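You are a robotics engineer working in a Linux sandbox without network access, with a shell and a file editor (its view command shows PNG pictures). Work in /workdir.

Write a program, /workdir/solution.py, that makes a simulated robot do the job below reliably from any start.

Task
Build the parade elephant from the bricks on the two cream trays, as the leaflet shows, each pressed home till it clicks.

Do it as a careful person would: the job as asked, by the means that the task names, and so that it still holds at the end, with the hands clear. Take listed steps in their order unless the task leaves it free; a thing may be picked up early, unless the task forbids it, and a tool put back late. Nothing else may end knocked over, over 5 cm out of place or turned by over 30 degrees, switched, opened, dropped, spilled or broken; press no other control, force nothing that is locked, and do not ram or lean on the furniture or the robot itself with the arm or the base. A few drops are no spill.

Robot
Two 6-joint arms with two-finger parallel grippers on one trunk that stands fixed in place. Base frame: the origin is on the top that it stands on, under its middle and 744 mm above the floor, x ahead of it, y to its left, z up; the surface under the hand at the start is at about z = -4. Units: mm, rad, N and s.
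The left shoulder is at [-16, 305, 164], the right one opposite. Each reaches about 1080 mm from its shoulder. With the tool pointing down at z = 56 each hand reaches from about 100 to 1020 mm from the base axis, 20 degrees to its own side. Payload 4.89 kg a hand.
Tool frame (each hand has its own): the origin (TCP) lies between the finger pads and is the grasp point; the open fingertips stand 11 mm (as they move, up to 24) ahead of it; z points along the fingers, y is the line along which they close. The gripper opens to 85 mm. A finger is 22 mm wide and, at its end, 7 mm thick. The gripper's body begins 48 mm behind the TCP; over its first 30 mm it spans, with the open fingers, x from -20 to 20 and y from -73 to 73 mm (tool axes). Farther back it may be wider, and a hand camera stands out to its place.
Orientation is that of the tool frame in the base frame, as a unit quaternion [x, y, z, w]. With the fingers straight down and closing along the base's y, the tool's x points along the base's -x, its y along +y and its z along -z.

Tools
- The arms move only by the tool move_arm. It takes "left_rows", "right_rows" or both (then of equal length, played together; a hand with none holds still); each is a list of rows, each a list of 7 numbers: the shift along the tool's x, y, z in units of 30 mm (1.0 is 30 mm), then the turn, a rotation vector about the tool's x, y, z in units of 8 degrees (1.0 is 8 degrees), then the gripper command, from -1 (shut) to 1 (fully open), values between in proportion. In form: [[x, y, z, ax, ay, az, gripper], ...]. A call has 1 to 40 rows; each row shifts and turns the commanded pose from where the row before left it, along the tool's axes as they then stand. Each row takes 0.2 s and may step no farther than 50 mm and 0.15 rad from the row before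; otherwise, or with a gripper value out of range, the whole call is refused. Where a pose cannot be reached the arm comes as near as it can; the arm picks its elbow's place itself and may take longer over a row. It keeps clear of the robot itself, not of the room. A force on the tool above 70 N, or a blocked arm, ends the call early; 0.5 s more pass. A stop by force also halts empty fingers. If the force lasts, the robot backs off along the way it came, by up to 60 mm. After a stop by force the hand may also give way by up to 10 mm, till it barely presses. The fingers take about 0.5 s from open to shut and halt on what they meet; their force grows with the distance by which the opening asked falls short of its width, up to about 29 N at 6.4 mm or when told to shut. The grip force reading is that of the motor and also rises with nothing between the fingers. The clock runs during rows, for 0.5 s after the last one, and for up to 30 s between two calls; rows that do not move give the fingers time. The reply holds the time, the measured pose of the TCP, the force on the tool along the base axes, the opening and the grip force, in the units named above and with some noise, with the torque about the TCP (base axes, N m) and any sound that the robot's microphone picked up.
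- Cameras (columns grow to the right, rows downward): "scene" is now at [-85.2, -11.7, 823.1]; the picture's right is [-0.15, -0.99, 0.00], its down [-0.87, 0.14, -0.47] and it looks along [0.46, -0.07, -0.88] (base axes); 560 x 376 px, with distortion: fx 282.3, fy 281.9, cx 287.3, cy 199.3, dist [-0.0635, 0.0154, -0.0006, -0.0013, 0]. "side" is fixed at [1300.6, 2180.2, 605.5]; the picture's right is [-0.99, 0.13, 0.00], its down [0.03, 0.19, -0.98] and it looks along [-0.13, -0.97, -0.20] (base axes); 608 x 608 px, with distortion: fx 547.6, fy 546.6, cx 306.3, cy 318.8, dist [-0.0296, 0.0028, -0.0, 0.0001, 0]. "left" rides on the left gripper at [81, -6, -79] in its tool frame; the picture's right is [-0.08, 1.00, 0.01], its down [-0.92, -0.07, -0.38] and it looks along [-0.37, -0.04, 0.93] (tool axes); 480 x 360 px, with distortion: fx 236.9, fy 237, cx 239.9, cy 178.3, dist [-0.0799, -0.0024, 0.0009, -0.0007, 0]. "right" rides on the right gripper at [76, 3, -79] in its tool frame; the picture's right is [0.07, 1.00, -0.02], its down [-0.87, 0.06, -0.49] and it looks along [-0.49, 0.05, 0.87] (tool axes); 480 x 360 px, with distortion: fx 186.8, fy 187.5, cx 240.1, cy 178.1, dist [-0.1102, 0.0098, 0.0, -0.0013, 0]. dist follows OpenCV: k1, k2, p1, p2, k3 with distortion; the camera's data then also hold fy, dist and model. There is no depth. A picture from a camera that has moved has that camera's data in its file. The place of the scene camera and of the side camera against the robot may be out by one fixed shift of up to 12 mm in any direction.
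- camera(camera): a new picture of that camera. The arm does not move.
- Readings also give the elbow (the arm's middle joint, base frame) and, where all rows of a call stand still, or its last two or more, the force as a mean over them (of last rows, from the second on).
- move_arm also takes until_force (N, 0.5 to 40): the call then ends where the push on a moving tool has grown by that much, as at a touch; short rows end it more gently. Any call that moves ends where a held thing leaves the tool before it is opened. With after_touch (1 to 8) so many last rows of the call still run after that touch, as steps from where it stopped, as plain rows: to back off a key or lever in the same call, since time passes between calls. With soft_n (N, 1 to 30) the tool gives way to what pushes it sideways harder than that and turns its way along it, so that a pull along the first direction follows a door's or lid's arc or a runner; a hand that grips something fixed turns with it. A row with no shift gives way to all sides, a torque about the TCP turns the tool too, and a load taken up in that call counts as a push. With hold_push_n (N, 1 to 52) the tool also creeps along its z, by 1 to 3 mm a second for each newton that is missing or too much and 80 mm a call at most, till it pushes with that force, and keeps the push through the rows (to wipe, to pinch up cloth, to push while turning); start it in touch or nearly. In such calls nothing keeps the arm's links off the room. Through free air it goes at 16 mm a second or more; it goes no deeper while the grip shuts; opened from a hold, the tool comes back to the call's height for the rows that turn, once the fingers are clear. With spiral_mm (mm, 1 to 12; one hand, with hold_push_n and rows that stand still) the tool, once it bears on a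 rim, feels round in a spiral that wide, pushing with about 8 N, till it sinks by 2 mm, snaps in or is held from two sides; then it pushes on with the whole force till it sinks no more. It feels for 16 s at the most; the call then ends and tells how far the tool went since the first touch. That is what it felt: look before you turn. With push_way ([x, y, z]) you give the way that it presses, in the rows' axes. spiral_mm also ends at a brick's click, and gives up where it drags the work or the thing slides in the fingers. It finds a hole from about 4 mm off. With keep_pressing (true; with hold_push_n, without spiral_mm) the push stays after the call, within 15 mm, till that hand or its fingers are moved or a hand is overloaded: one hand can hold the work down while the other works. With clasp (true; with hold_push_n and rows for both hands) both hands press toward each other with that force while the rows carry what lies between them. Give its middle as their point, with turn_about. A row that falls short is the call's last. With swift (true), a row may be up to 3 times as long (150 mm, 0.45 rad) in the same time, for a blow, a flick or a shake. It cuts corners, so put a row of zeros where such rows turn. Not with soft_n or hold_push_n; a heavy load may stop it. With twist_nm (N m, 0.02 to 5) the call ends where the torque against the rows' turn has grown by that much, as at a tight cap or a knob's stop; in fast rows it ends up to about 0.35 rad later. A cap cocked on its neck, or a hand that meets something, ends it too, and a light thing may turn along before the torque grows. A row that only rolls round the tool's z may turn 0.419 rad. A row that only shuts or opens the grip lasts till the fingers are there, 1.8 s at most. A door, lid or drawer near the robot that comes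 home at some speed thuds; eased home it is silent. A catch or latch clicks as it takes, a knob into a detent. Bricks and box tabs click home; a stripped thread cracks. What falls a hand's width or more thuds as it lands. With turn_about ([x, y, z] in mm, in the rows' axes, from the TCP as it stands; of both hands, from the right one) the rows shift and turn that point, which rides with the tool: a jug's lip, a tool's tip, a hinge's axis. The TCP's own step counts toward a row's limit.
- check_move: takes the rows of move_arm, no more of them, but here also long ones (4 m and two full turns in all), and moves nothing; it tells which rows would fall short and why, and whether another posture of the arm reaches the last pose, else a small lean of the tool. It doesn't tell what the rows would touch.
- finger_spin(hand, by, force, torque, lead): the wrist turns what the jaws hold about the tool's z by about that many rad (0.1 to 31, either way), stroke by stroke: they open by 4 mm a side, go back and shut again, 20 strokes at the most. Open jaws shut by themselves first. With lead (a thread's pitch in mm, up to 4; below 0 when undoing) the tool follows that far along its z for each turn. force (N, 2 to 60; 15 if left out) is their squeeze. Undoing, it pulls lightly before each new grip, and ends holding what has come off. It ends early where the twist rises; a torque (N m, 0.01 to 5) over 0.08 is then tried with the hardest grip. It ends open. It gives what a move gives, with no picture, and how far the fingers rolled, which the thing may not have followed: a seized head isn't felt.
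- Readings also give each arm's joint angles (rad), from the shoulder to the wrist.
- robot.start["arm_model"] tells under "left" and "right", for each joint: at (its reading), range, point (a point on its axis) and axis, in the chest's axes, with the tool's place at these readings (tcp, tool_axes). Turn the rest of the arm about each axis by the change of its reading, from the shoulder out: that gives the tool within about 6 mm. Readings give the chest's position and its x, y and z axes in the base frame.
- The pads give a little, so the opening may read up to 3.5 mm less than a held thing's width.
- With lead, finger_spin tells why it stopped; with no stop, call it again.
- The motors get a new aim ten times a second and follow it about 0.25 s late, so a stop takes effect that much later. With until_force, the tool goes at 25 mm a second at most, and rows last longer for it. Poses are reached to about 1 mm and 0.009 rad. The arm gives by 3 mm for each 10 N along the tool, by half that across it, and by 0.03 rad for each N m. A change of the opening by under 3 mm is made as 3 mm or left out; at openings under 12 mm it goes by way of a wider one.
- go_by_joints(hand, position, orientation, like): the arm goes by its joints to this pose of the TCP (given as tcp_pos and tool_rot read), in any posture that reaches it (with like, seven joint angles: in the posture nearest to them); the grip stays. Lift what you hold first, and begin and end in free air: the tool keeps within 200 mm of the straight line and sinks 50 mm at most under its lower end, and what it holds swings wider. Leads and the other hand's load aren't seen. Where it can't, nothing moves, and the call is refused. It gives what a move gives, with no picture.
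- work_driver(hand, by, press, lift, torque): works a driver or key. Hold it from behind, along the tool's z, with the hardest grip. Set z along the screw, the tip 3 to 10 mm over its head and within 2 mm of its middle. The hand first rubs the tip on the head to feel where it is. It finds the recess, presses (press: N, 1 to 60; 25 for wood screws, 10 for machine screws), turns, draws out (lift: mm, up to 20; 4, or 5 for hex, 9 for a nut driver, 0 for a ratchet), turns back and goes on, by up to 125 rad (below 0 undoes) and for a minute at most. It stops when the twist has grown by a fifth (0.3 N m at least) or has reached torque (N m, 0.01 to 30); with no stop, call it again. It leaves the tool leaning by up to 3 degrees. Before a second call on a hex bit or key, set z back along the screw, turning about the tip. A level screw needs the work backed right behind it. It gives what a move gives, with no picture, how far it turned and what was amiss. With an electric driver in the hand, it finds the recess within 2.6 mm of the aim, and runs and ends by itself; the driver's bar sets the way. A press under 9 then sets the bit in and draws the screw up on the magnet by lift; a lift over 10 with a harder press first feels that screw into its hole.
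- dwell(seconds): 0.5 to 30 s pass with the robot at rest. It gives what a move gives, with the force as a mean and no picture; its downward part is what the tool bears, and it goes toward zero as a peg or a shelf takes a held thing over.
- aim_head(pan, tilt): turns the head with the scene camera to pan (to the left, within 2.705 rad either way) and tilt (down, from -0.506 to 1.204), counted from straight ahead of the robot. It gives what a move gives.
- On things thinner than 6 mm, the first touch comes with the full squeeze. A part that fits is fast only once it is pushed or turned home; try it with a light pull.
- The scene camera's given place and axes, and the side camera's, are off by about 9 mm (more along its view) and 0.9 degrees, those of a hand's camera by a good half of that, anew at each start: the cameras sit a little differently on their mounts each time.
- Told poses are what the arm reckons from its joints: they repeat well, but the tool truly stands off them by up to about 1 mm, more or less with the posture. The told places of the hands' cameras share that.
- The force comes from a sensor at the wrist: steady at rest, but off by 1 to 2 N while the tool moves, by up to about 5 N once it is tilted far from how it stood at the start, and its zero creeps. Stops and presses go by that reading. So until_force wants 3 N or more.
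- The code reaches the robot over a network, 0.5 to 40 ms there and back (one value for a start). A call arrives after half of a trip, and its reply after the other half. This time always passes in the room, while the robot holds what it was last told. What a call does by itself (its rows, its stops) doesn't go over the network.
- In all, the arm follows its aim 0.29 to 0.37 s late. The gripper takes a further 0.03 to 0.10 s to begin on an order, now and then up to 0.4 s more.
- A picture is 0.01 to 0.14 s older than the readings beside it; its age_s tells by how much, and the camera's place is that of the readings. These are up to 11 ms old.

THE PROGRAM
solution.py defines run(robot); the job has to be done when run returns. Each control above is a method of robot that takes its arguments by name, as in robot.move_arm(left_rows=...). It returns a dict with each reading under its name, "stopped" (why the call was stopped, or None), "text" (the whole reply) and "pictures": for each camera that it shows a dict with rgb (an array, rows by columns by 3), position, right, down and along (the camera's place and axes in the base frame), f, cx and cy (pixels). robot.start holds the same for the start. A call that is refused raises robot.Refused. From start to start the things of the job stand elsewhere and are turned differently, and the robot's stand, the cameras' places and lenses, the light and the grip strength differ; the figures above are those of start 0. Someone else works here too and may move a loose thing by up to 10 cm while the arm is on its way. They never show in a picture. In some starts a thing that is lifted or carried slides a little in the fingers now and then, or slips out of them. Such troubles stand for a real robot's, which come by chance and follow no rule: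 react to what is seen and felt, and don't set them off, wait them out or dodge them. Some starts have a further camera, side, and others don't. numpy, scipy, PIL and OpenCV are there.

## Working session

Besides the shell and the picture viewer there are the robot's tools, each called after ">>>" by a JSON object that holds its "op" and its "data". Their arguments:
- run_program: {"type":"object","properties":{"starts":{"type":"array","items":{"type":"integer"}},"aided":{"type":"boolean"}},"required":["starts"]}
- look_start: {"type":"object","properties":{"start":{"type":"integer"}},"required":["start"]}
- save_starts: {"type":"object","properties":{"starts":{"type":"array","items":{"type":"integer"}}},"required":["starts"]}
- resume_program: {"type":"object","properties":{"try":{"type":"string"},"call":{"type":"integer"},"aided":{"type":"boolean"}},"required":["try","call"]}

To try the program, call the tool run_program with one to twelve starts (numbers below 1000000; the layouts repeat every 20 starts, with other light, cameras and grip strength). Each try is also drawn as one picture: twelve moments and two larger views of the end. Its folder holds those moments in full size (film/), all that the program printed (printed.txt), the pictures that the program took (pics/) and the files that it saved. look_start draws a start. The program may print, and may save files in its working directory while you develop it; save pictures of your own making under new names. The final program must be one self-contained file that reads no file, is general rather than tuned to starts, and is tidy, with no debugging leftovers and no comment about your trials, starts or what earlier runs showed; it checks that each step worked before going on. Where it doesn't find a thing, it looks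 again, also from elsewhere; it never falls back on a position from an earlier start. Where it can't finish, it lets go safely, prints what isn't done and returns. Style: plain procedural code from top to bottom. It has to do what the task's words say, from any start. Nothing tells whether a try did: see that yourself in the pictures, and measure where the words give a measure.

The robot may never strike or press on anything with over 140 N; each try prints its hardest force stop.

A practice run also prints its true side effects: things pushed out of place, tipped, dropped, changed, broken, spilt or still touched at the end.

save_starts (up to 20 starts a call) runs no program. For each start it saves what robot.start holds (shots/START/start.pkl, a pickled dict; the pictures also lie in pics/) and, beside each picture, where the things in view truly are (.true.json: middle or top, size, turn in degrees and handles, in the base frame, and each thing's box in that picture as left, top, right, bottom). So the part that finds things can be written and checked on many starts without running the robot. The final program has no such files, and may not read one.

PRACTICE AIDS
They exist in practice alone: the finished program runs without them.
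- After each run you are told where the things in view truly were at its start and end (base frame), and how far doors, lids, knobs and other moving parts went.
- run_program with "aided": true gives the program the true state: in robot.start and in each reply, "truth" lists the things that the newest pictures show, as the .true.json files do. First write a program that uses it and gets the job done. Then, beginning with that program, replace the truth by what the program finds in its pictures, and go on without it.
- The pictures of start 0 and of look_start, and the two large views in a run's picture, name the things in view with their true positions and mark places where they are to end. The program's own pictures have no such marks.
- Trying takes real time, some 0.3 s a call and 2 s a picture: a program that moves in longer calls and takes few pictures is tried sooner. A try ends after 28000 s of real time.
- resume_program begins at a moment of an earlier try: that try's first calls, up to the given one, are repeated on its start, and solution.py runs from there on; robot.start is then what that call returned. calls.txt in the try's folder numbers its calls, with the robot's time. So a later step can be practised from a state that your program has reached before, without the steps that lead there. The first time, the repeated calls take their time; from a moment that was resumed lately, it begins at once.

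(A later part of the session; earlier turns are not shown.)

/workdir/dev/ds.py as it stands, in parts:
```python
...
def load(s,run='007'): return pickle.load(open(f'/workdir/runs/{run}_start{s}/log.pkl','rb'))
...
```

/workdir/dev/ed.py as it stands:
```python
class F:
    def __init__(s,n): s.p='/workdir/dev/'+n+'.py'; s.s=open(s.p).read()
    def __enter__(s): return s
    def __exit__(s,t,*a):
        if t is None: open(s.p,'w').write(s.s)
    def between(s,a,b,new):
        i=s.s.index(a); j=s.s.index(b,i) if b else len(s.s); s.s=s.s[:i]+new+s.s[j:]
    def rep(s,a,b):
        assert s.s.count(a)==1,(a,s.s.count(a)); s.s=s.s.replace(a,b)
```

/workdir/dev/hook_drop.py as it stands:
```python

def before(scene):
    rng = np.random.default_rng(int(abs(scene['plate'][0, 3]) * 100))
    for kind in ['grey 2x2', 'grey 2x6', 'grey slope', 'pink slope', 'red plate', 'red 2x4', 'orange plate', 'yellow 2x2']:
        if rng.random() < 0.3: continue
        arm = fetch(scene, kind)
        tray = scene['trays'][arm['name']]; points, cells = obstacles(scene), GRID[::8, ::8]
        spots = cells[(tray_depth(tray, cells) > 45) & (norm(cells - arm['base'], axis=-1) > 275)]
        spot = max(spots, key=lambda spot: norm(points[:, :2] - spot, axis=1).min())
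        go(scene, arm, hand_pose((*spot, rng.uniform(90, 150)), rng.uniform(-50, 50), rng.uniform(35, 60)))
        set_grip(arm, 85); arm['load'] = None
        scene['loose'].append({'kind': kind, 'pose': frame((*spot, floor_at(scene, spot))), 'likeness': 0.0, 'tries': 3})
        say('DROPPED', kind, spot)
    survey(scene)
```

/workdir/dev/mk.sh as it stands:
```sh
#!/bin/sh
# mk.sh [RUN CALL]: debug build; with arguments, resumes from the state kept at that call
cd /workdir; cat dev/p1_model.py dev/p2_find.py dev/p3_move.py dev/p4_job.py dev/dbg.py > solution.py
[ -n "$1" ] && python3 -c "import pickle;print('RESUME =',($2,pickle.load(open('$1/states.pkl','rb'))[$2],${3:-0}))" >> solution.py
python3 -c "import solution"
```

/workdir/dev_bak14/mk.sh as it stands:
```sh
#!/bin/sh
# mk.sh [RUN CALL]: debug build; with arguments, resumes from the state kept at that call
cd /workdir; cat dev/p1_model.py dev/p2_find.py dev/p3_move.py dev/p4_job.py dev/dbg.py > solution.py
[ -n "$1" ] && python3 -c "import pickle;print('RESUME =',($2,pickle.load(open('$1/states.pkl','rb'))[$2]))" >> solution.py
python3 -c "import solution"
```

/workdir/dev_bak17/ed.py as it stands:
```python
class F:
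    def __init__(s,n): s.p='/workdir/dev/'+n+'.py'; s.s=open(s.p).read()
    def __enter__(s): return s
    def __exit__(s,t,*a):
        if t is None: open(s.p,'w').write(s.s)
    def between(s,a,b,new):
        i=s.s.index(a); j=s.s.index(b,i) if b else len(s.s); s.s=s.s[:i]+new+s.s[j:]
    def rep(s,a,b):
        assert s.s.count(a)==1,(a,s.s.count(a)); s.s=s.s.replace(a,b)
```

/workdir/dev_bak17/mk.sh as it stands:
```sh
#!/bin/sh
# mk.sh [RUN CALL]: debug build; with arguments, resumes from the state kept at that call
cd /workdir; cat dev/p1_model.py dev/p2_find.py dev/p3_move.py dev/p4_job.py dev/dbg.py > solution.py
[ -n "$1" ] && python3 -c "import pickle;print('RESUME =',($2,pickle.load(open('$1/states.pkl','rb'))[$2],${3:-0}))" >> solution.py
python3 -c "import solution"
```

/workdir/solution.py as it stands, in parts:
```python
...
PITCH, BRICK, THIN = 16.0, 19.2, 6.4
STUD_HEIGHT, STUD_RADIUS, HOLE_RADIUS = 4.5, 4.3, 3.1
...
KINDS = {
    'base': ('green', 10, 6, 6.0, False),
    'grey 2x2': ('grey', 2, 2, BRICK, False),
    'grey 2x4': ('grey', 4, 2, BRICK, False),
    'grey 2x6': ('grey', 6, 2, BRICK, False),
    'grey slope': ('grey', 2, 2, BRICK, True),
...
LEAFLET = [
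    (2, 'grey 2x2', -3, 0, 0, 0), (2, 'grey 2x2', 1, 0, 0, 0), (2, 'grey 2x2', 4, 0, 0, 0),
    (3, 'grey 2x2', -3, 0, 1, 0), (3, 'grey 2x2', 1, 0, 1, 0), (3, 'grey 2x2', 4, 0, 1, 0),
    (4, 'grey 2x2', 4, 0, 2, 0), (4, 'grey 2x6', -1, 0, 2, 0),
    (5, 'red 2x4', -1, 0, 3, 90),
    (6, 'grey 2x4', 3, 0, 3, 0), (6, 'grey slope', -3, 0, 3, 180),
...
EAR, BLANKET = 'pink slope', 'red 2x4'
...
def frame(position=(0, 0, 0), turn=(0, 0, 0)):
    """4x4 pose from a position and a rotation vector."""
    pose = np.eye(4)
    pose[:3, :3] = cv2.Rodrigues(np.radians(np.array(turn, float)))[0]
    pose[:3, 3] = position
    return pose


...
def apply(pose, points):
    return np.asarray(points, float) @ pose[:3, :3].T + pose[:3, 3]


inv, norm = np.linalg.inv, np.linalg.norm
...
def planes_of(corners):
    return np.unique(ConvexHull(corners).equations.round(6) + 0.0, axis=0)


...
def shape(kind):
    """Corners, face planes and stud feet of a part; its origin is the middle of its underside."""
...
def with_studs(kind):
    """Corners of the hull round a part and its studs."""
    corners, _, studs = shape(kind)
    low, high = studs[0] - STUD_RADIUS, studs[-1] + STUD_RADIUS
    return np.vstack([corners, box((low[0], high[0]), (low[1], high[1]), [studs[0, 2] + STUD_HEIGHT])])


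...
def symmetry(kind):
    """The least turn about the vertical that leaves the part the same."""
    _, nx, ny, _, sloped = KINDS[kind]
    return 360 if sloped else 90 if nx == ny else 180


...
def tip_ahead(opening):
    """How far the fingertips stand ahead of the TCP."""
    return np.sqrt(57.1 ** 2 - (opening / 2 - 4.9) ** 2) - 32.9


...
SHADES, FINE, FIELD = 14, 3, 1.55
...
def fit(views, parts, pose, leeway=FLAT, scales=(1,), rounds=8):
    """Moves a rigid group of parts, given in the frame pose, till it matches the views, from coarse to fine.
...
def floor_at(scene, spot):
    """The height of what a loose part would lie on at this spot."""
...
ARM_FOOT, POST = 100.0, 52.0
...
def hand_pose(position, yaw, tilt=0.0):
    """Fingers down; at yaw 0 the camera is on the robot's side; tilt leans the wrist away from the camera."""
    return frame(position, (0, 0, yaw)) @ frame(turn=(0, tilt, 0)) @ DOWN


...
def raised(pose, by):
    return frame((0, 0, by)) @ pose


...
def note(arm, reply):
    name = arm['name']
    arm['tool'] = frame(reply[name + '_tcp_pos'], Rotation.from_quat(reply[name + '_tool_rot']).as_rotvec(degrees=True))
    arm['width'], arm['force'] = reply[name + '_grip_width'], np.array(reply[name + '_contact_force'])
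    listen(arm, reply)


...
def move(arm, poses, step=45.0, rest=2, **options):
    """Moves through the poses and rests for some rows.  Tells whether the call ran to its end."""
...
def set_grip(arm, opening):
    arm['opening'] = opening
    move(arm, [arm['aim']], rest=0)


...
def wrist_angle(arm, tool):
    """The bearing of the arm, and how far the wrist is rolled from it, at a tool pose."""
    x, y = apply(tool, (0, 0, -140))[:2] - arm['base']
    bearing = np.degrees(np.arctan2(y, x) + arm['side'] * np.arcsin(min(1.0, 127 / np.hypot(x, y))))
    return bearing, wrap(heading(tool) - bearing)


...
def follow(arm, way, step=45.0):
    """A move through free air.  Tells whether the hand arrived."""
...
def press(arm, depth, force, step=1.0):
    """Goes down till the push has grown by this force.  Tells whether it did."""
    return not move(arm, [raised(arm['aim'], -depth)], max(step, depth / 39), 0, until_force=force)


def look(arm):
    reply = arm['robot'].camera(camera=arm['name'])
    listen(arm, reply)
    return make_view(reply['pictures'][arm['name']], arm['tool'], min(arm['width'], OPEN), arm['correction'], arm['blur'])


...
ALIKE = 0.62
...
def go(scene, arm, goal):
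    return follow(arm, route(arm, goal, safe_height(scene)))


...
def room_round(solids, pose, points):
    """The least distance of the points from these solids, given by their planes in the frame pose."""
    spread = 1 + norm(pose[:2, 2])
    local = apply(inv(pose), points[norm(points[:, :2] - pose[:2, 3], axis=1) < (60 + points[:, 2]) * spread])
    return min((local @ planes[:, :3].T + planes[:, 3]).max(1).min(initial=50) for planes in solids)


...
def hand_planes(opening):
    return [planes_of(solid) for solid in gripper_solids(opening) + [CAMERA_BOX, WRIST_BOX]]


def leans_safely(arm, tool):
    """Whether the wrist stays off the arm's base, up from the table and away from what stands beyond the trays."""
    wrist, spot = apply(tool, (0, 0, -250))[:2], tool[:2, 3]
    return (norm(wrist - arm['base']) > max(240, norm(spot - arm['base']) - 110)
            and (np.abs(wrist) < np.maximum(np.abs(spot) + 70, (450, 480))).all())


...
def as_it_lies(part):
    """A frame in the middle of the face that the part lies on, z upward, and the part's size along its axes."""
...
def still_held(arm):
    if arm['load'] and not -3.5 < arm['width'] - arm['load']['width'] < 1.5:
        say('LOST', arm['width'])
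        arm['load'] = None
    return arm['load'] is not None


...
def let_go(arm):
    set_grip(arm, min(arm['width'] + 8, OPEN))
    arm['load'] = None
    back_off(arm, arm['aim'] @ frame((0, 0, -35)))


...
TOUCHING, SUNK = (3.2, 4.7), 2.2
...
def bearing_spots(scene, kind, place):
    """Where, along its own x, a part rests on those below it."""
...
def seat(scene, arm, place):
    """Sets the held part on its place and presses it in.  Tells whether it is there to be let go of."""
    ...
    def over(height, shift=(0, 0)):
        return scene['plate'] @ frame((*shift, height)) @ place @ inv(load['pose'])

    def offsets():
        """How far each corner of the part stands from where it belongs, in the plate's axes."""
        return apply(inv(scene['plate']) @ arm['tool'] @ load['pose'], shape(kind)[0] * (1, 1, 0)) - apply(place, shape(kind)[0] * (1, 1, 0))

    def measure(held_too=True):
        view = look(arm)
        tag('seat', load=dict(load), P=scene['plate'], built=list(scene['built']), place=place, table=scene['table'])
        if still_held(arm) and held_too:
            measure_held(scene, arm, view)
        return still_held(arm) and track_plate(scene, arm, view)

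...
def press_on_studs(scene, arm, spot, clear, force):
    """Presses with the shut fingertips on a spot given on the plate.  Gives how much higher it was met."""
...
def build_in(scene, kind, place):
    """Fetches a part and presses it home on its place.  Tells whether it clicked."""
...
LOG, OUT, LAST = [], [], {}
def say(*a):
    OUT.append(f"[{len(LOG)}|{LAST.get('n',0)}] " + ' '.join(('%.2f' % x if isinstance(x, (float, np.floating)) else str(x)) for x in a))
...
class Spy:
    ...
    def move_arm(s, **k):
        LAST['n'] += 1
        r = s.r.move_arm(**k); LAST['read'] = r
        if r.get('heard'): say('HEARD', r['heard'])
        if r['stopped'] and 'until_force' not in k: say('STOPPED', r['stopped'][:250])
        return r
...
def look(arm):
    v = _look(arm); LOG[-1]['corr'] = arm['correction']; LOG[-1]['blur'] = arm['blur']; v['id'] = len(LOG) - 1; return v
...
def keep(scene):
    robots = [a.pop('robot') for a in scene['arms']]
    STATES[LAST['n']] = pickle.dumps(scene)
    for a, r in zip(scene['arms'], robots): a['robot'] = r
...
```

```bash
cd /workdir/dev; cat > hook_x.py <<'E'

def before(scene):
    arm = scene['arms'][1]; r = arm['robot']; arm['opening'] = 0
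    say('start', r.start['text'][-300:], r.start.get('heard'))
    for i in range(5):
        rep = r.move_arm(right_rows=[[0,0,0,0,0,0,-1]]*3+[[0,0,0,0.06,0,0,-1]]*6, hold_push_n=18, turn_about=[0,16,29]); note(arm, rep)
        v = look(arm)
        say('roll', arm['force'], rep['right_moment'], [(t['name'][:22], t['centre'], t['tilt']) for t in LAST['truth'] if 'base' in t['name'] or t['centre'][2]>45])
    raise RuntimeError('stop')
E
./mk.sh runs/022_start17 355 374 && cat hook_x.py >> ../solution.py && echo ok
```

```text
ok
```

>>> {"op": "resume_program", "data": {"try": "022_start17", "call": 374, "aided": true}}

```text
start 17: the program ran to its end; ended at 620 s after 10 calls; force stops 0; side effects: elephant is still touched; picture: runs/024_start17/film.png
truly, at the start (base frame, mm): green base plate middle [281.0, 21.0, -1.0], turned -104.0 degrees; grey two-by-two brick middle [411.0, 252.0, 10.0], turned 3.0 degrees; grey two-by-two brick middle [276.0, -360.0, 10.0], turned 152.0 degrees; grey two-by-two brick middle [377.0, -258.0, 10.0], turned 171.0 degrees; grey two-by-two brick middle [246.0, 391.0, 10.0], turned -160.0 degrees; grey two-by-two brick middle [266.0, -282.0, 10.0], turned -4.0 degrees; grey two-by-two brick middle [411.0, 408.0, 10.0], turned 119.0 degrees; grey two-by-six brick middle [412.0, -172.0, 10.0], turned 28.0 degrees; grey two-by-two brick middle [51.0, 168.0, 6.0], turned -6.0 degrees; red two-by-four brick middle [359.0, 319.0, 10.0], turned -83.0 degrees; grey two-by-two sloped brick middle [254.0, 237.0, 10.0], turned -148.0 degrees; grey two-by-four brick middle [384.0, -343.0, 10.0], turned 6.0 degrees; pink two-by-two sloped brick middle [282.0, 307.0, 10.0], turned -103.0 degrees; pink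 two-by-two sloped brick middle [244.0, -201.0, 10.0], turned 85.0 degrees; grey two-by-two sloped brick middle [306.0, -194.0, 10.0], turned 159.0 degrees; yellow two-by-two brick middle [414.0, 350.0, 10.0], turned -94.0 degrees
truly, at the end (base frame, mm): green base plate middle [280.0, 21.0, -1.0], turned -106.0 degrees; grey two-by-two brick middle [285.0, 37.0, 12.0], turned -106.0 degrees; grey two-by-two brick middle [267.0, -25.0, 31.0], turned 163.0 degrees; grey two-by-two brick middle [298.0, 83.0, 12.0], turned -106.0 degrees; grey two-by-two brick middle [298.0, 83.0, 31.0], turned -17.0 degrees; grey two-by-two brick middle [285.0, 37.0, 31.0], turned 73.0 degrees; grey two-by-two brick middle [267.0, -25.0, 12.0], turned -17.0 degrees; grey two-by-six brick middle [276.0, 6.0, 50.0], turned 73.0 degrees; grey two-by-two brick middle [298.0, 83.0, 50.0], turned -107.0 degrees; red two-by-four brick middle [276.0, 6.0, 70.0], turned -17.0 degrees; grey two-by-two sloped brick middle [254.0, 237.0, 10.0], turned -148.0 degrees; grey two-by-four brick middle [294.0, 67.0, 70.0], turned 73.0 degrees; pink two-by-two sloped brick middle [282.0, 307.0, 10.0], turned -103.0 degrees; pink two-by-two sloped brick middle [244.0, -201.0, 10.0], turned 85.0 degrees; grey two-by-two sloped brick middle [266.0, -24.0, 71.0], turned -106.0 degrees; yellow two-by-two brick middle [414.0, 350.0, 10.0], turned -94.0 degrees
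Traceback (most recent call last):
  File "solution.py", line 1411, in run
    try: (resumed if RESUME else _run)(Spy(robot))
         ~~~~~~~~~~~~~~~~~~~~~~~~~~~~~^^^^^^^^^^^^
  File "solution.py", line 1406, in resumed
    if 'before' in globals(): before(scene)
                              ~~~~~~^^^^^^^
  File "solution.py", line 1424, in before
    raise RuntimeError('stop')
RuntimeError: stop
```

```bash
cd /workdir; cut -c1-500 runs/024_start17/out.txt | head -22
```

```text
[0|374] start -2.443]
chest position: [-0.1, 0.1, 164.1]
chest axes: [[1.0, 0.0, 0.0], [0.0, 1.0, 0.0], [0.0, 0.0, 1.0]]
head pan, tilt: [0.147, 1.159]
stopped in row 13 (right hand): the force on the tool changed by as much as was asked; the commanded pose now lies on the row's line, as far along as the tool got None
[1|376] roll [-0.2 -3.9 16.8] [0.29, 0.24, 0.03] [('green base plate', [280.0, 21.0, -1.0], 0), ('grey two-by-six brick', [276.0, 6.0, 50.0], 0), ('grey two-by-two brick', [299.0, 82.0, 50.0], 0), ('red two-by-four brick', [276.0, 6.0, 70.0], 0), ('grey two-by-four brick', [294.0, 67.0, 70.0], 0), ('grey two-by-two sloped', [267.0, -25.0, 70.0], 1)]
[2|378] roll [ 0.2 -5.6 18.9] [0.37, 0.25, 0.05] [('green base plate', [280.0, 21.0, -1.0], 0), ('grey two-by-six brick', [276.0, 6.0, 50.0], 0), ('grey two-by-two brick', [299.0, 82.0, 50.0], 0), ('red two-by-four brick', [276.0, 6.0, 70.0], 0), ('grey two-by-four brick', [294.0, 67.0, 70.0], 0), ('grey two-by-two sloped', [267.0, -25.0, 70.0], 1)]
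[3|380] roll [ 0.1 -4.8 18.8] [0.27, 0.33, 0.07] [('green base plate', [280.0, 21.0, -1.0], 0), ('grey two-by-six brick', [276.0, 6.0, 50.0], 0), ('grey two-by-two brick', [299.0, 82.0, 50.0], 0), ('red two-by-four brick', [276.0, 6.0, 70.0], 0), ('grey two-by-four brick', [294.0, 67.0, 70.0], 0), ('grey two-by-two sloped', [266.0, -25.0, 70.0], 3)]
[4|382] roll [ 0.2 -5.8 18.9] [0.13, 0.33, 0.02] [('green base plate', [280.0, 21.0, -1.0], 0), ('grey two-by-six brick', [276.0, 6.0, 50.0], 0), ('grey two-by-two brick', [298.0, 82.0, 50.0], 0), ('red two-by-four brick', [276.0, 6.0, 70.0], 0), ('grey two-by-four brick', [294.0, 67.0, 70.0], 0), ('grey two-by-two sloped', [266.0, -25.0, 70.0], 4)]
[5|384] roll [ 0.3 -5.7 18.8] [0.35, 0.34, -0.03] [('green base plate', [280.0, 21.0, -1.0], 0), ('grey two-by-six brick', [276.0, 6.0, 50.0], 0), ('grey two-by-two brick', [298.0, 83.0, 50.0], 0), ('red two-by-four brick', [276.0, 6.0, 70.0], 0), ('grey two-by-four brick', [294.0, 67.0, 70.0], 0), ('grey two-by-two sloped', [266.0, -24.0, 71.0], 5)]
[5|384] Traceback (most recent call last):
  File "solution.py", line 1411, in run
    try: (resumed if RESUME else _run)(Spy(robot))
         ~~~~~~~~~~~~~~~~~~~~~~~~~~~~~^^^^^^^^^^^^
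  File "solution.py", line 1406, in resumed
    if 'before' in globals(): before(scene)
                              ~~~~~~^^^^^^^
  File "solution.py", line 1424, in before
    raise RuntimeError('stop')
RuntimeError: stop

[5|384] END time 620.20 cpu 0.28
```

```bash
cd /workdir; python3 - <<'E'
import pickle
L=pickle.load(open('/workdir/runs/022_start17/log.pkl','rb'))
for i in list(range(71,84))+[len(L)-1]:
    print(i,L[i]['tag'],[(t['name'][:22],t['centre'],t['yaw'],t['tilt'],t['foot_top_z']) for t in L[i]['truth'] if t['centre'][2]>45 and ('grey two-by-two slop' in t['name'] or 'red two-by-four' in t['name'])])
E
sed -n 130,162p runs/022_start17/out.txt
```

```text
71 pre [('red two-by-four brick', [276.0, 5.0, 70.0], -16.0, 1, [58.0, 82.0])]
72 seat [('red two-by-four brick', [276.0, 5.0, 70.0], -16.0, 1, [58.0, 82.0]), ('grey two-by-two sloped', [266.0, -25.0, 104.0], -107.0, 1, [92.0, 116.0])]
73 seat [('red two-by-four brick', [276.0, 5.0, 70.0], -17.0, 0, [58.0, 82.0]), ('grey two-by-two sloped', [267.0, -25.0, 73.0], -107.0, 2, [61.0, 85.0])]
74 seat [('red two-by-four brick', [276.0, 6.0, 70.0], -17.0, 0, [58.0, 81.0]), ('grey two-by-two sloped', [267.0, -25.0, 70.0], -107.0, 2, [58.0, 82.0])]
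75 inspect [('red two-by-four brick', [277.0, 6.0, 70.0], -17.0, 0, [58.0, 81.0]), ('grey two-by-two sloped', [268.0, -24.0, 70.0], -107.0, 2, [58.0, 82.0])]
76 pre [('red two-by-four brick', [277.0, 6.0, 70.0], -17.0, 0, [58.0, 81.0]), ('grey two-by-two sloped', [268.0, -24.0, 70.0], -107.0, 2, [58.0, 82.0])]
77 seat [('red two-by-four brick', [277.0, 6.0, 70.0], -17.0, 0, [58.0, 81.0]), ('grey two-by-two sloped', [268.0, -24.0, 70.0], -107.0, 2, [58.0, 82.0])]
78 seat [('red two-by-four brick', [277.0, 6.0, 70.0], -17.0, 0, [58.0, 81.0]), ('grey two-by-two sloped', [267.0, -24.0, 70.0], -107.0, 2, [58.0, 82.0])]
79 inspect [('red two-by-four brick', [277.0, 6.0, 70.0], -17.0, 0, [58.0, 82.0]), ('grey two-by-two sloped', [268.0, -24.0, 70.0], -107.0, 2, [58.0, 82.0])]
80 pre [('red two-by-four brick', [277.0, 6.0, 70.0], -17.0, 0, [58.0, 82.0]), ('grey two-by-two sloped', [268.0, -24.0, 70.0], -107.0, 2, [58.0, 82.0])]
81 seat [('red two-by-four brick', [277.0, 6.0, 70.0], -17.0, 0, [58.0, 82.0]), ('grey two-by-two sloped', [268.0, -24.0, 70.0], -107.0, 2, [58.0, 82.0])]
82 seat [('red two-by-four brick', [277.0, 6.0, 70.0], -17.0, 0, [58.0, 82.0]), ('grey two-by-two sloped', [268.0, -24.0, 70.0], -107.0, 2, [58.0, 82.0])]
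83 inspect [('red two-by-four brick', [277.0, 6.0, 70.0], -17.0, 0, [58.0, 82.0]), ('grey two-by-two sloped', [268.0, -24.0, 70.0], -107.0, 2, [58.0, 82.0])]
118  [('red two-by-four brick', [273.0, 5.0, 70.0], -17.0, 0, [58.0, 82.0]), ('grey two-by-two sloped', [297.0, 81.0, 89.0], 73.0, 0, [77.0, 101.0]), ('grey two-by-two sloped', [264.0, -26.0, 70.0], -107.0, 2, [58.0, 82.0])]
[61|298]   plate [ 0.53 -1.19 -0.95] 0.84
[61|302]   touch [ 0.2  -0.47  3.92] 0 [ 0.1 -0.7  1.5]
[62|303]   plate [ 0.09 -0.39 -0.11] 0.80
[62|303]   miss 0.18 [ 0.11 -0.11  3.92] True
[62|304] HEARD click
[62|304]   PRESS grey 2x6 (0, 0) [ 0.48 -0.31  0.72] 1 [-0.3 -1.3  3.8]
[62|307] ===== 5 red 2x4 -1 0 3
[63|312] inspect red 2x4 [359.08 319.15  96.89] 0.88
[63|313] grasp (180, 0, 6.5, 5, 0, np.float64(5.9)) True
[64|315]   pre [ 0.33 -0.23 -0.   -0.   -0.   -0.14] 0.85
[64|318]   gripped 31.50 [-0.83 -0.18 -0.45 -0.14 -0.33 -0.  ]
[65|322]   held [ 0.    0.67  0.01  0.03 -0.26  0.03] 0.72
[65|322]      slip [-0.42  0.71  0.51  0.03 -0.87  0.08] 0.72
[65|322]   plate [0.51 1.24 0.98] 0.75
[65|326]   touch [-0.2  -0.05  3.69] 0 [-0.1 -0.2  1. ]
[66|327]   plate [-0.2  -0.06  0.05] 0.70
[66|327]   miss 0.11 [0.   0.02 3.69] True
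[66|328] HEARD click
[66|328]   PRESS red 2x4 (0, 0) [-0.25 -0.42  0.49] 1 [ 0.2 -0.5  0.5]
[66|331] ===== 6 grey 2x4 3 0 3
[67|336] inspect grey 2x4 [ 384.11 -342.94    5.27] 0.87
[67|337] grasp (0, 0, 10.5, 5, 0, np.float64(2.7)) True
[68|339]   pre [ 0.01 -0.58 -0.   -0.   -0.    0.16] 0.81
[68|342]   gripped 31.50 [ 0.09 -0.85 -0.55  0.24 -0.22  0.11]
[69|346]   held [ 0.09 -1.17 -0.   -0.05 -0.12  0.99] 0.81
[69|346]      slip [ 0.12 -1.18 -0.05 -0.05 -0.18  0.99] 0.80
[69|346]   plate [-0.51 -0.53 -1.19] 0.82
[69|350]   touch [0.1  0.17 4.01] 0 [ 0.5 -0.5  0.4]
[70|351]   plate [-0.09  0.45 -0.16] 0.79
[70|351]   miss 0.26 [ 0.19 -0.14  4.01] True
[70|352] HEARD click
[70|352]   PRESS grey 2x4 (0, 0) [ 0.13 -0.27  0.31] 1 [ 0.5 -0.5  1.2]
[70|355] ===== 6 grey slope -3 0 3
```

```bash
cd /workdir/dev; cat > hook_x.py <<'E'

def tr(arm, name):
    look(arm)
    say(name, arm['force'], arm['tool'][:3, 3], arm['clicks'], [(t['centre'], t['tilt'], t['foot_top_z']) for t in LAST['truth'] if 'slop' in t['name'] and t['centre'][2]>45])
def build(scene): pass
def before(scene):
    arm = scene['arms'][1]; r = arm['robot']; arm['opening'] = 0
    tr(arm, 'start')
    for f in (24, 28, 32, 36, 40):
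        press(arm, 20, f); tr(arm, 'held %d' % f)
E
./mk.sh runs/022_start17 355 374 && cat hook_x.py >> ../solution.py && echo ok
```

```text
ok
```

>>> {"op": "resume_program", "data": {"try": "022_start17", "call": 374, "aided": true}}

```text
start 17: the program ran to its end; ended at 626 s after 11 calls; force stops 0; side effects: elephant is still touched; picture: runs/025_start17/film.png
truly, at the start (base frame, mm): green base plate middle [281.0, 21.0, -1.0], turned -104.0 degrees; grey two-by-two brick middle [411.0, 252.0, 10.0], turned 3.0 degrees; grey two-by-two brick middle [276.0, -360.0, 10.0], turned 152.0 degrees; grey two-by-two brick middle [377.0, -258.0, 10.0], turned 171.0 degrees; grey two-by-two brick middle [246.0, 391.0, 10.0], turned -160.0 degrees; grey two-by-two brick middle [266.0, -282.0, 10.0], turned -4.0 degrees; grey two-by-two brick middle [411.0, 408.0, 10.0], turned 119.0 degrees; grey two-by-six brick middle [412.0, -172.0, 10.0], turned 28.0 degrees; grey two-by-two brick middle [51.0, 168.0, 6.0], turned -6.0 degrees; red two-by-four brick middle [359.0, 319.0, 10.0], turned -83.0 degrees; grey two-by-two sloped brick middle [254.0, 237.0, 10.0], turned -148.0 degrees; grey two-by-four brick middle [384.0, -343.0, 10.0], turned 6.0 degrees; pink two-by-two sloped brick middle [282.0, 307.0, 10.0], turned -103.0 degrees; pink two-by-two sloped brick middle [244.0, -201.0, 10.0], turned 85.0 degrees; grey two-by-two sloped brick middle [306.0, -194.0, 10.0], turned 159.0 degrees; yellow two-by-two brick middle [414.0, 350.0, 10.0], turned -94.0 degrees
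truly, at the end (base frame, mm): green base plate middle [280.0, 20.0, -1.0], turned -107.0 degrees; grey two-by-two brick middle [285.0, 35.0, 12.0], turned -107.0 degrees; grey two-by-two brick middle [266.0, -26.0, 31.0], turned 163.0 degrees; grey two-by-two brick middle [298.0, 81.0, 12.0], turned -107.0 degrees; grey two-by-two brick middle [298.0, 81.0, 31.0], turned -17.0 degrees; grey two-by-two brick middle [285.0, 35.0, 31.0], turned 73.0 degrees; grey two-by-two brick middle [266.0, -26.0, 12.0], turned -17.0 degrees; grey two-by-six brick middle [276.0, 5.0, 50.0], turned 73.0 degrees; grey two-by-two brick middle [299.0, 81.0, 50.0], turned -107.0 degrees; red two-by-four brick middle [276.0, 5.0, 70.0], turned -17.0 degrees; grey two-by-two sloped brick middle [254.0, 237.0, 10.0], turned -148.0 degrees; grey two-by-four brick middle [294.0, 66.0, 70.0], turned 73.0 degrees; pink two-by-two sloped brick middle [282.0, 307.0, 10.0], turned -103.0 degrees; pink two-by-two sloped brick middle [244.0, -201.0, 10.0], turned 85.0 degrees; grey two-by-two sloped brick middle [267.0, -26.0, 70.0], turned -107.0 degrees; yellow two-by-two brick middle [414.0, 350.0, 10.0], turned -94.0 degrees
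```

```bash
cd /workdir; cut -c1-500 runs/025_start17/out.txt | head -22
```

```text
[1|375] start [ 0.7 -0.5  0.9] [267.2 -24.3  92.5] 5 [([267.0, -25.0, 70.0], 2, [58.0, 82.0])]
[1|376] HEARD click
[2|377] held 24 [ 0.3 -0.8  0.8] [266.9 -24.3  91.9] 6 [([267.0, -25.0, 70.0], 0, [58.0, 82.0])]
[3|379] held 28 [ 0.5 -0.6  0.5] [267.  -24.1  91.6] 6 [([267.0, -25.0, 70.0], 0, [58.0, 81.0])]
[4|381] held 32 [ 0.  -0.9  0.9] [267.3 -23.6  84.5] 6 [([267.0, -25.0, 70.0], 0, [58.0, 82.0])]
[5|383] held 36 [ 0.2 -1.2  1.6] [267.  -24.3  84. ] 6 [([266.0, -26.0, 70.0], 0, [58.0, 81.0])]
[6|385] held 40 [ 0.2 -1.2  2.2] [267.1 -24.2  83.9] 6 [([267.0, -26.0, 70.0], 0, [58.0, 81.0])]
[6|385] END time 626.00 cpu 0.32
```

```bash
cd /workdir/dev; cat > hook_x.py <<'E'

def tr(arm, name):
    look(arm)
    say(name, arm['force'], arm['tool'][:3, 3], arm['clicks'], [(t['centre'], t['tilt'], t['foot_top_z']) for t in LAST['truth'] if 'slop' in t['name'] and t['centre'][2]>45])
def build(scene): pass
def before(scene):
    arm = scene['arms'][1]; r = arm['robot']; arm['opening'] = 0
    scene['plate'] = PLATE
    tr(arm, 'start')
    move(arm, [raised(arm['aim'], -1.5)], rest=0)
    let_go(arm); set_grip(arm, 0)
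    place = frame((-48, 0, 6 + 3 * BRICK), (0, 0, 180))
    for x, f in ((-6, 26), (9, 20), (9, 26), (9, 32)):
        press_on_studs(scene, arm, place @ frame((x, 0, BRICK - STUD_HEIGHT * (x > 0))), 14, f); tr(arm, 'top %d' % f)
E
./mk.sh runs/022_start17 355 374 && cat hook_x.py >> ../solution.py && python3 -c "
import pickle;L=pickle.load(open('/workdir/runs/022_start17/log.pkl','rb'));print('PLATE = np.array(%r)'%L[74]['P'].tolist())" >> ../solution.py && echo ok
```

```text
ok
```

>>> {"op": "resume_program", "data": {"try": "022_start17", "call": 374, "aided": true}}

```text
start 17: the program ran to its end; ended at 638 s after 21 calls; force stops 0; side effects: none; picture: runs/026_start17/film.png
truly, at the start (base frame, mm): green base plate middle [281.0, 21.0, -1.0], turned -104.0 degrees; grey two-by-two brick middle [411.0, 252.0, 10.0], turned 3.0 degrees; grey two-by-two brick middle [276.0, -360.0, 10.0], turned 152.0 degrees; grey two-by-two brick middle [377.0, -258.0, 10.0], turned 171.0 degrees; grey two-by-two brick middle [246.0, 391.0, 10.0], turned -160.0 degrees; grey two-by-two brick middle [266.0, -282.0, 10.0], turned -4.0 degrees; grey two-by-two brick middle [411.0, 408.0, 10.0], turned 119.0 degrees; grey two-by-six brick middle [412.0, -172.0, 10.0], turned 28.0 degrees; grey two-by-two brick middle [51.0, 168.0, 6.0], turned -6.0 degrees; red two-by-four brick middle [359.0, 319.0, 10.0], turned -83.0 degrees; grey two-by-two sloped brick middle [254.0, 237.0, 10.0], turned -148.0 degrees; grey two-by-four brick middle [384.0, -343.0, 10.0], turned 6.0 degrees; pink two-by-two sloped brick middle [282.0, 307.0, 10.0], turned -103.0 degrees; pink two-by-two sloped brick middle [244.0, -201.0, 10.0], turned 85.0 degrees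; grey two-by-two sloped brick middle [306.0, -194.0, 10.0], turned 159.0 degrees; yellow two-by-two brick middle [414.0, 350.0, 10.0], turned -94.0 degrees
truly, at the end (base frame, mm): green base plate middle [281.0, 22.0, -1.0], turned -107.0 degrees; grey two-by-two brick middle [285.0, 38.0, 12.0], turned -107.0 degrees; grey two-by-two brick middle [267.0, -24.0, 31.0], turned 163.0 degrees; grey two-by-two brick middle [299.0, 84.0, 12.0], turned -107.0 degrees; grey two-by-two brick middle [299.0, 84.0, 31.0], turned -17.0 degrees; grey two-by-two brick middle [285.0, 38.0, 31.0], turned 73.0 degrees; grey two-by-two brick middle [267.0, -24.0, 12.0], turned -17.0 degrees; grey two-by-six brick middle [276.0, 7.0, 50.0], turned 73.0 degrees; grey two-by-two brick middle [299.0, 84.0, 50.0], turned -107.0 degrees; red two-by-four brick middle [276.0, 7.0, 70.0], turned -17.0 degrees; grey two-by-two sloped brick middle [254.0, 237.0, 10.0], turned -148.0 degrees; grey two-by-four brick middle [295.0, 68.0, 70.0], turned 73.0 degrees; pink two-by-two sloped brick middle [282.0, 307.0, 10.0], turned -103.0 degrees; pink two-by-two sloped brick middle [244.0, -201.0, 10.0], turned 85.0 degrees; grey two-by-two sloped brick middle [267.0, -24.0, 70.0], turned -107.0 degrees; yellow two-by-two brick middle [414.0, 350.0, 10.0], turned -94.0 degrees
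```

```bash
cd /workdir; cut -c1-500 runs/026_start17/out.txt | head -22
```

```text
[1|375] start [ 0.7 -0.5  0.9] [267.2 -24.3  92.5] 5 [([267.0, -25.0, 70.0], 2, [58.0, 82.0])]
[1|381]   top [-42.   -0.   82.8] 26 [-0.56 -0.34 -0.19  0.19  0.14 -0.01] 0.00 5
[2|383] top 26 [ 0.3 -0.6  0.1] [270.  -19.  118.5] 5 [([266.0, -25.0, 70.0], 2, [58.0, 82.0])]
[2|385] HEARD click
[2|385]   top [-57.    0.   78.3] 20 [-0.6  -0.49 -0.19  0.19  0.14 -0.01] 0.00 6
[3|387] top 20 [ 0.4 -1.   0. ] [265.4 -33.5 113.8] 6 [([267.0, -25.0, 70.0], 0, [58.0, 81.0])]
[3|389]   top [-57.    0.   78.3] 26 [-0.29 -0.17 -0.19 -0.14 -0.39 -0.01] 0.00 6
[4|391] top 26 [ 0.7 -0.7  0.1] [264.9 -33.5 113.9] 6 [([267.0, -24.0, 70.0], 0, [58.0, 81.0])]
[4|393]   top [-57.    0.   78.3] 32 [-0.6  -0.18 -0.19 -0.07 -0.48 -0.1 ] 0.00 6
[5|395] top 32 [ 0.4 -0.9  0.6] [265.1 -33.1 114.2] 6 [([267.0, -24.0, 70.0], 0, [58.0, 81.0])]
[5|395] END time 637.80 cpu 0.30
```

```bash
cd /workdir/dev; cat > /tmp/e.py <<'E'
from ed import F
with F('p2_find') as f:
    f.between("    fits = [fit(views, parts, frame((*spot, level), (0, 0, yaw + flip))", "\n\n\ndef tray_depth", """    best = None, -np.inf
    for hidden in (0, PITCH, -PITCH, 2 * PITCH, -2 * PITCH)[:len(parts)]:
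        for flip in (0, 180)[:len(parts)]:
            guess = frame((*spot, level), (0, 0, yaw)) @ frame((0, hidden, 0), (0, 0, flip))
            best = max(best, fit(views, parts, guess, leeway, (4, 2, 1)), key=lambda result: result[1])
        if best[1] > ALIKE:
            break
    return best""")
    f.rep('''"""Pose and likeness of the green plate with these parts on it, wherever it is."""''', '''"""Pose and likeness of the green plate with these parts on it, wherever it is; they may hide a side of it."""''')
with F('p1_model') as f:
    f.rep("SHADES, FINE, FIELD = 14, 3, 1.55\n", "SHADES, FINE, FIELD = 14, 3, 1.55\nALIKE = 0.62\n")
with F('p4_job') as f:
    f.rep("ALIKE = 0.62\n", "")
    f.rep('''def grasps_of(scene, arm, part):''', '''def next_place(scene):
    """The kind of the part that the leaflet asks for next, and its pose on the plate."""
    _, kind, x, y, layer, turn = LEAFLET[len(scene['built']) - 1]
    return kind, frame((x * PITCH, y * PITCH, KINDS['base'][3] + layer * BRICK), (0, 0, turn))


def handiest_place(scene, arm, held):
    """The next place, turned half round if the part allows it and the wrist rolls less then, and that roll."""
    kind, place = next_place(scene)
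    places = [place @ frame(turn=(0, 0, turn)) for turn in (0, 180) if turn % symmetry(kind) == 0]
    rolls = [abs(wrist_angle(arm, scene['plate'] @ place @ inv(held))[1]) for place in places]
    return places[np.argmin(rolls)], min(rolls)


def grasps_of(scene, arm, part):''')
    f.rep("""            direct = upright and not tilt and abs(shift) <= 4 - 4 * sloped and (turn % 180 == 0 or symmetry(kind) == 90)
""", """            direct = (upright and not tilt and abs(shift) <= 4 - 4 * sloped and (turn % 180 == 0 or symmetry(kind) == 90)
                      and handiest_place(scene, arm, held)[1] < WRIST_RANGE - 10)
""")
    f.between("        floor = frame((*spot, floor_at(scene, spot)), (0, 0, yaw))\n        tool = floor @ lean", "    for cost, tool in sorted(options", """        tool = frame((*spot, floor_at(scene, spot)), (0, 0, yaw)) @ lean
        part = {'kind': kind, 'pose': tool @ arm['load']['pose'], 'likeness': ALIKE, 'tries': -1}
        room = min(room_round([planes_of(with_studs(kind))], part['pose'], points),
                   room_round(hand_planes(42), as_it_lies(part)[0] @ hand_pose((0, 0, 24), 0), points),
                   room_round(hand_planes(arm['load']['width'] + 8), tool, points))
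        # a slope that lies crosswise to the robot can be taken again from either end
        lengthwise = abs(part['pose'][0, 0]) * KINDS[kind][4]
        if leans_safely(arm, tool) and room > 0:
            options.append((abs(yaw) / 30 + 8 * lengthwise - min(room, 15), tool, part))
""")
    f.rep("for cost, tool in sorted(options", "for cost, tool, part in sorted(options")
    f.rep("""            pose = tool @ arm['load']['pose']
            scene['loose'].append({'kind': kind, 'pose': pose, 'likeness': ALIKE, 'tries': -1})
""", """            scene['loose'].append(part)
""")
    f.rep("""# the shifts from the measured place that are tried, one after the other, till a part goes in
NUDGES = [(0, 0), (0, 0), (1, 0), (-1, 0), (0, 0.8), (0, -0.8), (2, 0), (-2, 0), (0, 0)]""",
"""# the shifts from the measured place, along the tool's x and y, that are tried one after the other till a part goes in
NUDGES = [(0, 0), (0, 0), (-1, 0), (1, 0), (0, 0.8), (0, -0.8), (-2, 0), (2, 0), (-1.2, 1), (-1.2, -1), (1.2, 1), (1.2, -1), (0, 0)]""")
    f.rep("def seat(scene, arm, place):", "def seat(scene, arm):")
    f.between("    places = [place @ frame(turn=(0, 0, turn)) for turn in (0, 180)[:1 + (symmetry(kind) < 360)]]", "\n    def over(", """    place, roll = handiest_place(scene, arm, load['pose'])
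    clicks, nudges = arm['clicks'], [(place @ inv(load['pose']))[:2, :2] @ nudge for nudge in NUDGES]
""")
    f.rep("    if not (go(scene, arm, over(40)) and measure() and follow(", "    if roll > WRIST_RANGE or not go(scene, arm, over(40)):\n        return False\n    if not (measure() and follow(")
    f.between("        for force in (17, 24) if kind == EAR else (24,):", "        height = offsets()[:, 2].mean()\n        if not measure():", """        going_in = max(SUNK, offsets()[:, 2].mean() - 1.5)
        for force in (17, 24, 24, 27) if kind == EAR else (24, 24, 27, 30):
            press(arm, 20, force)
            say('  PRESS', kind, tuple(nudges[0].round(1).tolist()), offsets().mean(0), arm['clicks'] - clicks, arm['force'])
            if arm['clicks'] > clicks:
                return True
            if force >= 24 and offsets()[:, 2].mean() > going_in:
                break
""")
    f.rep("clicks, seated = arm['clicks'], seat(scene, arm, place)", "clicks, seated = arm['clicks'], seat(scene, arm)")
    f.rep("still_held(arm) and seat(scene, arm, place)", "still_held(arm) and seat(scene, arm)")
    f.between("def bearing_spots(", "def seat(", '''def pressing_spots(scene, kind, place, shift):
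    """Where fingertips press a part straight down: on its studs over each part below it, or on a slope's ridge."""
    own, height, spots = shape(kind)[0], KINDS[kind][3], set()
    if KINDS[kind][4] and kind != EAR and not shift:
        return [(9, 0, height)]
    for other, pose in scene['built']:
        corners = apply(inv(place) @ pose, shape(other)[0])
        low, high = np.maximum(corners.min(0), own.min(0)), np.minimum(corners.max(0), own.max(0))
        if abs(corners[:, 2].max()) < 1 and (high - low)[:2].min() > 1:
            spots.add(-6 if KINDS[kind][4] else round((low[0] + high[0]) / 2))
    return [(x + shift, 0, height + STUD_HEIGHT) for x in sorted(spots)]


''')
    f.rep("def press_on_studs(", "def press_on(")
    f.rep("frame((0, 0, STUD_HEIGHT + tip_ahead(0)))", "frame((0, 0, tip_ahead(0)))")
    f.rep("""            heights = [press_on_studs(scene, arm, place @ frame((x + shift, 0, KINDS[kind][3])), 14, force)
                       for x in bearing_spots(scene, kind, place)]""", """            heights = [press_on(scene, arm, place @ frame(spot), 18, force) for spot in pressing_spots(scene, kind, place, shift)]""")
    f.rep("press_on_studs(scene, arm, end, 14 + BRICK, force)", "press_on(scene, arm, raised(end, STUD_HEIGHT), 18 + BRICK, force)")
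    f.between("    for step, kind, x, y, layer, turn in LEAFLET[len(scene['built']) - 1:]:", "            print(f'Step", """    for step, kind, *where in LEAFLET[len(scene['built']) - 1:]:
        say('=====', step, kind, *where[:3])
        keep(scene)
        if not build_in(scene, *next_place(scene)):
""")
with F('p3_move') as f:
    f.rep("ARM_FOOT, POST = 100.0, 52.0", "WRIST_RANGE = 172.0\nARM_FOOT, POST = 100.0, 52.0")
E
PYTHONPATH=. python3 /tmp/e.py && ./mk.sh && cat hook_drop.py >> ../solution.py && echo ok; grep -n "press_on\|WRIST_RANGE" p*.py
```

```text
ok
p3_move.py:6:WRIST_RANGE = 172.0
p4_job.py:294:                      and handiest_place(scene, arm, held)[1] < WRIST_RANGE - 10)
p4_job.py:543:    if roll > WRIST_RANGE or not go(scene, arm, over(40)):
p4_job.py:585:def press_on(scene, arm, spot, clear, force):
p4_job.py:608:            heights = [press_on(scene, arm, place @ frame(spot), 18, force) for spot in pressing_spots(scene, kind, place, shift)]
p4_job.py:612:                press_on(scene, arm, raised(end, STUD_HEIGHT), 18 + BRICK, force)
```

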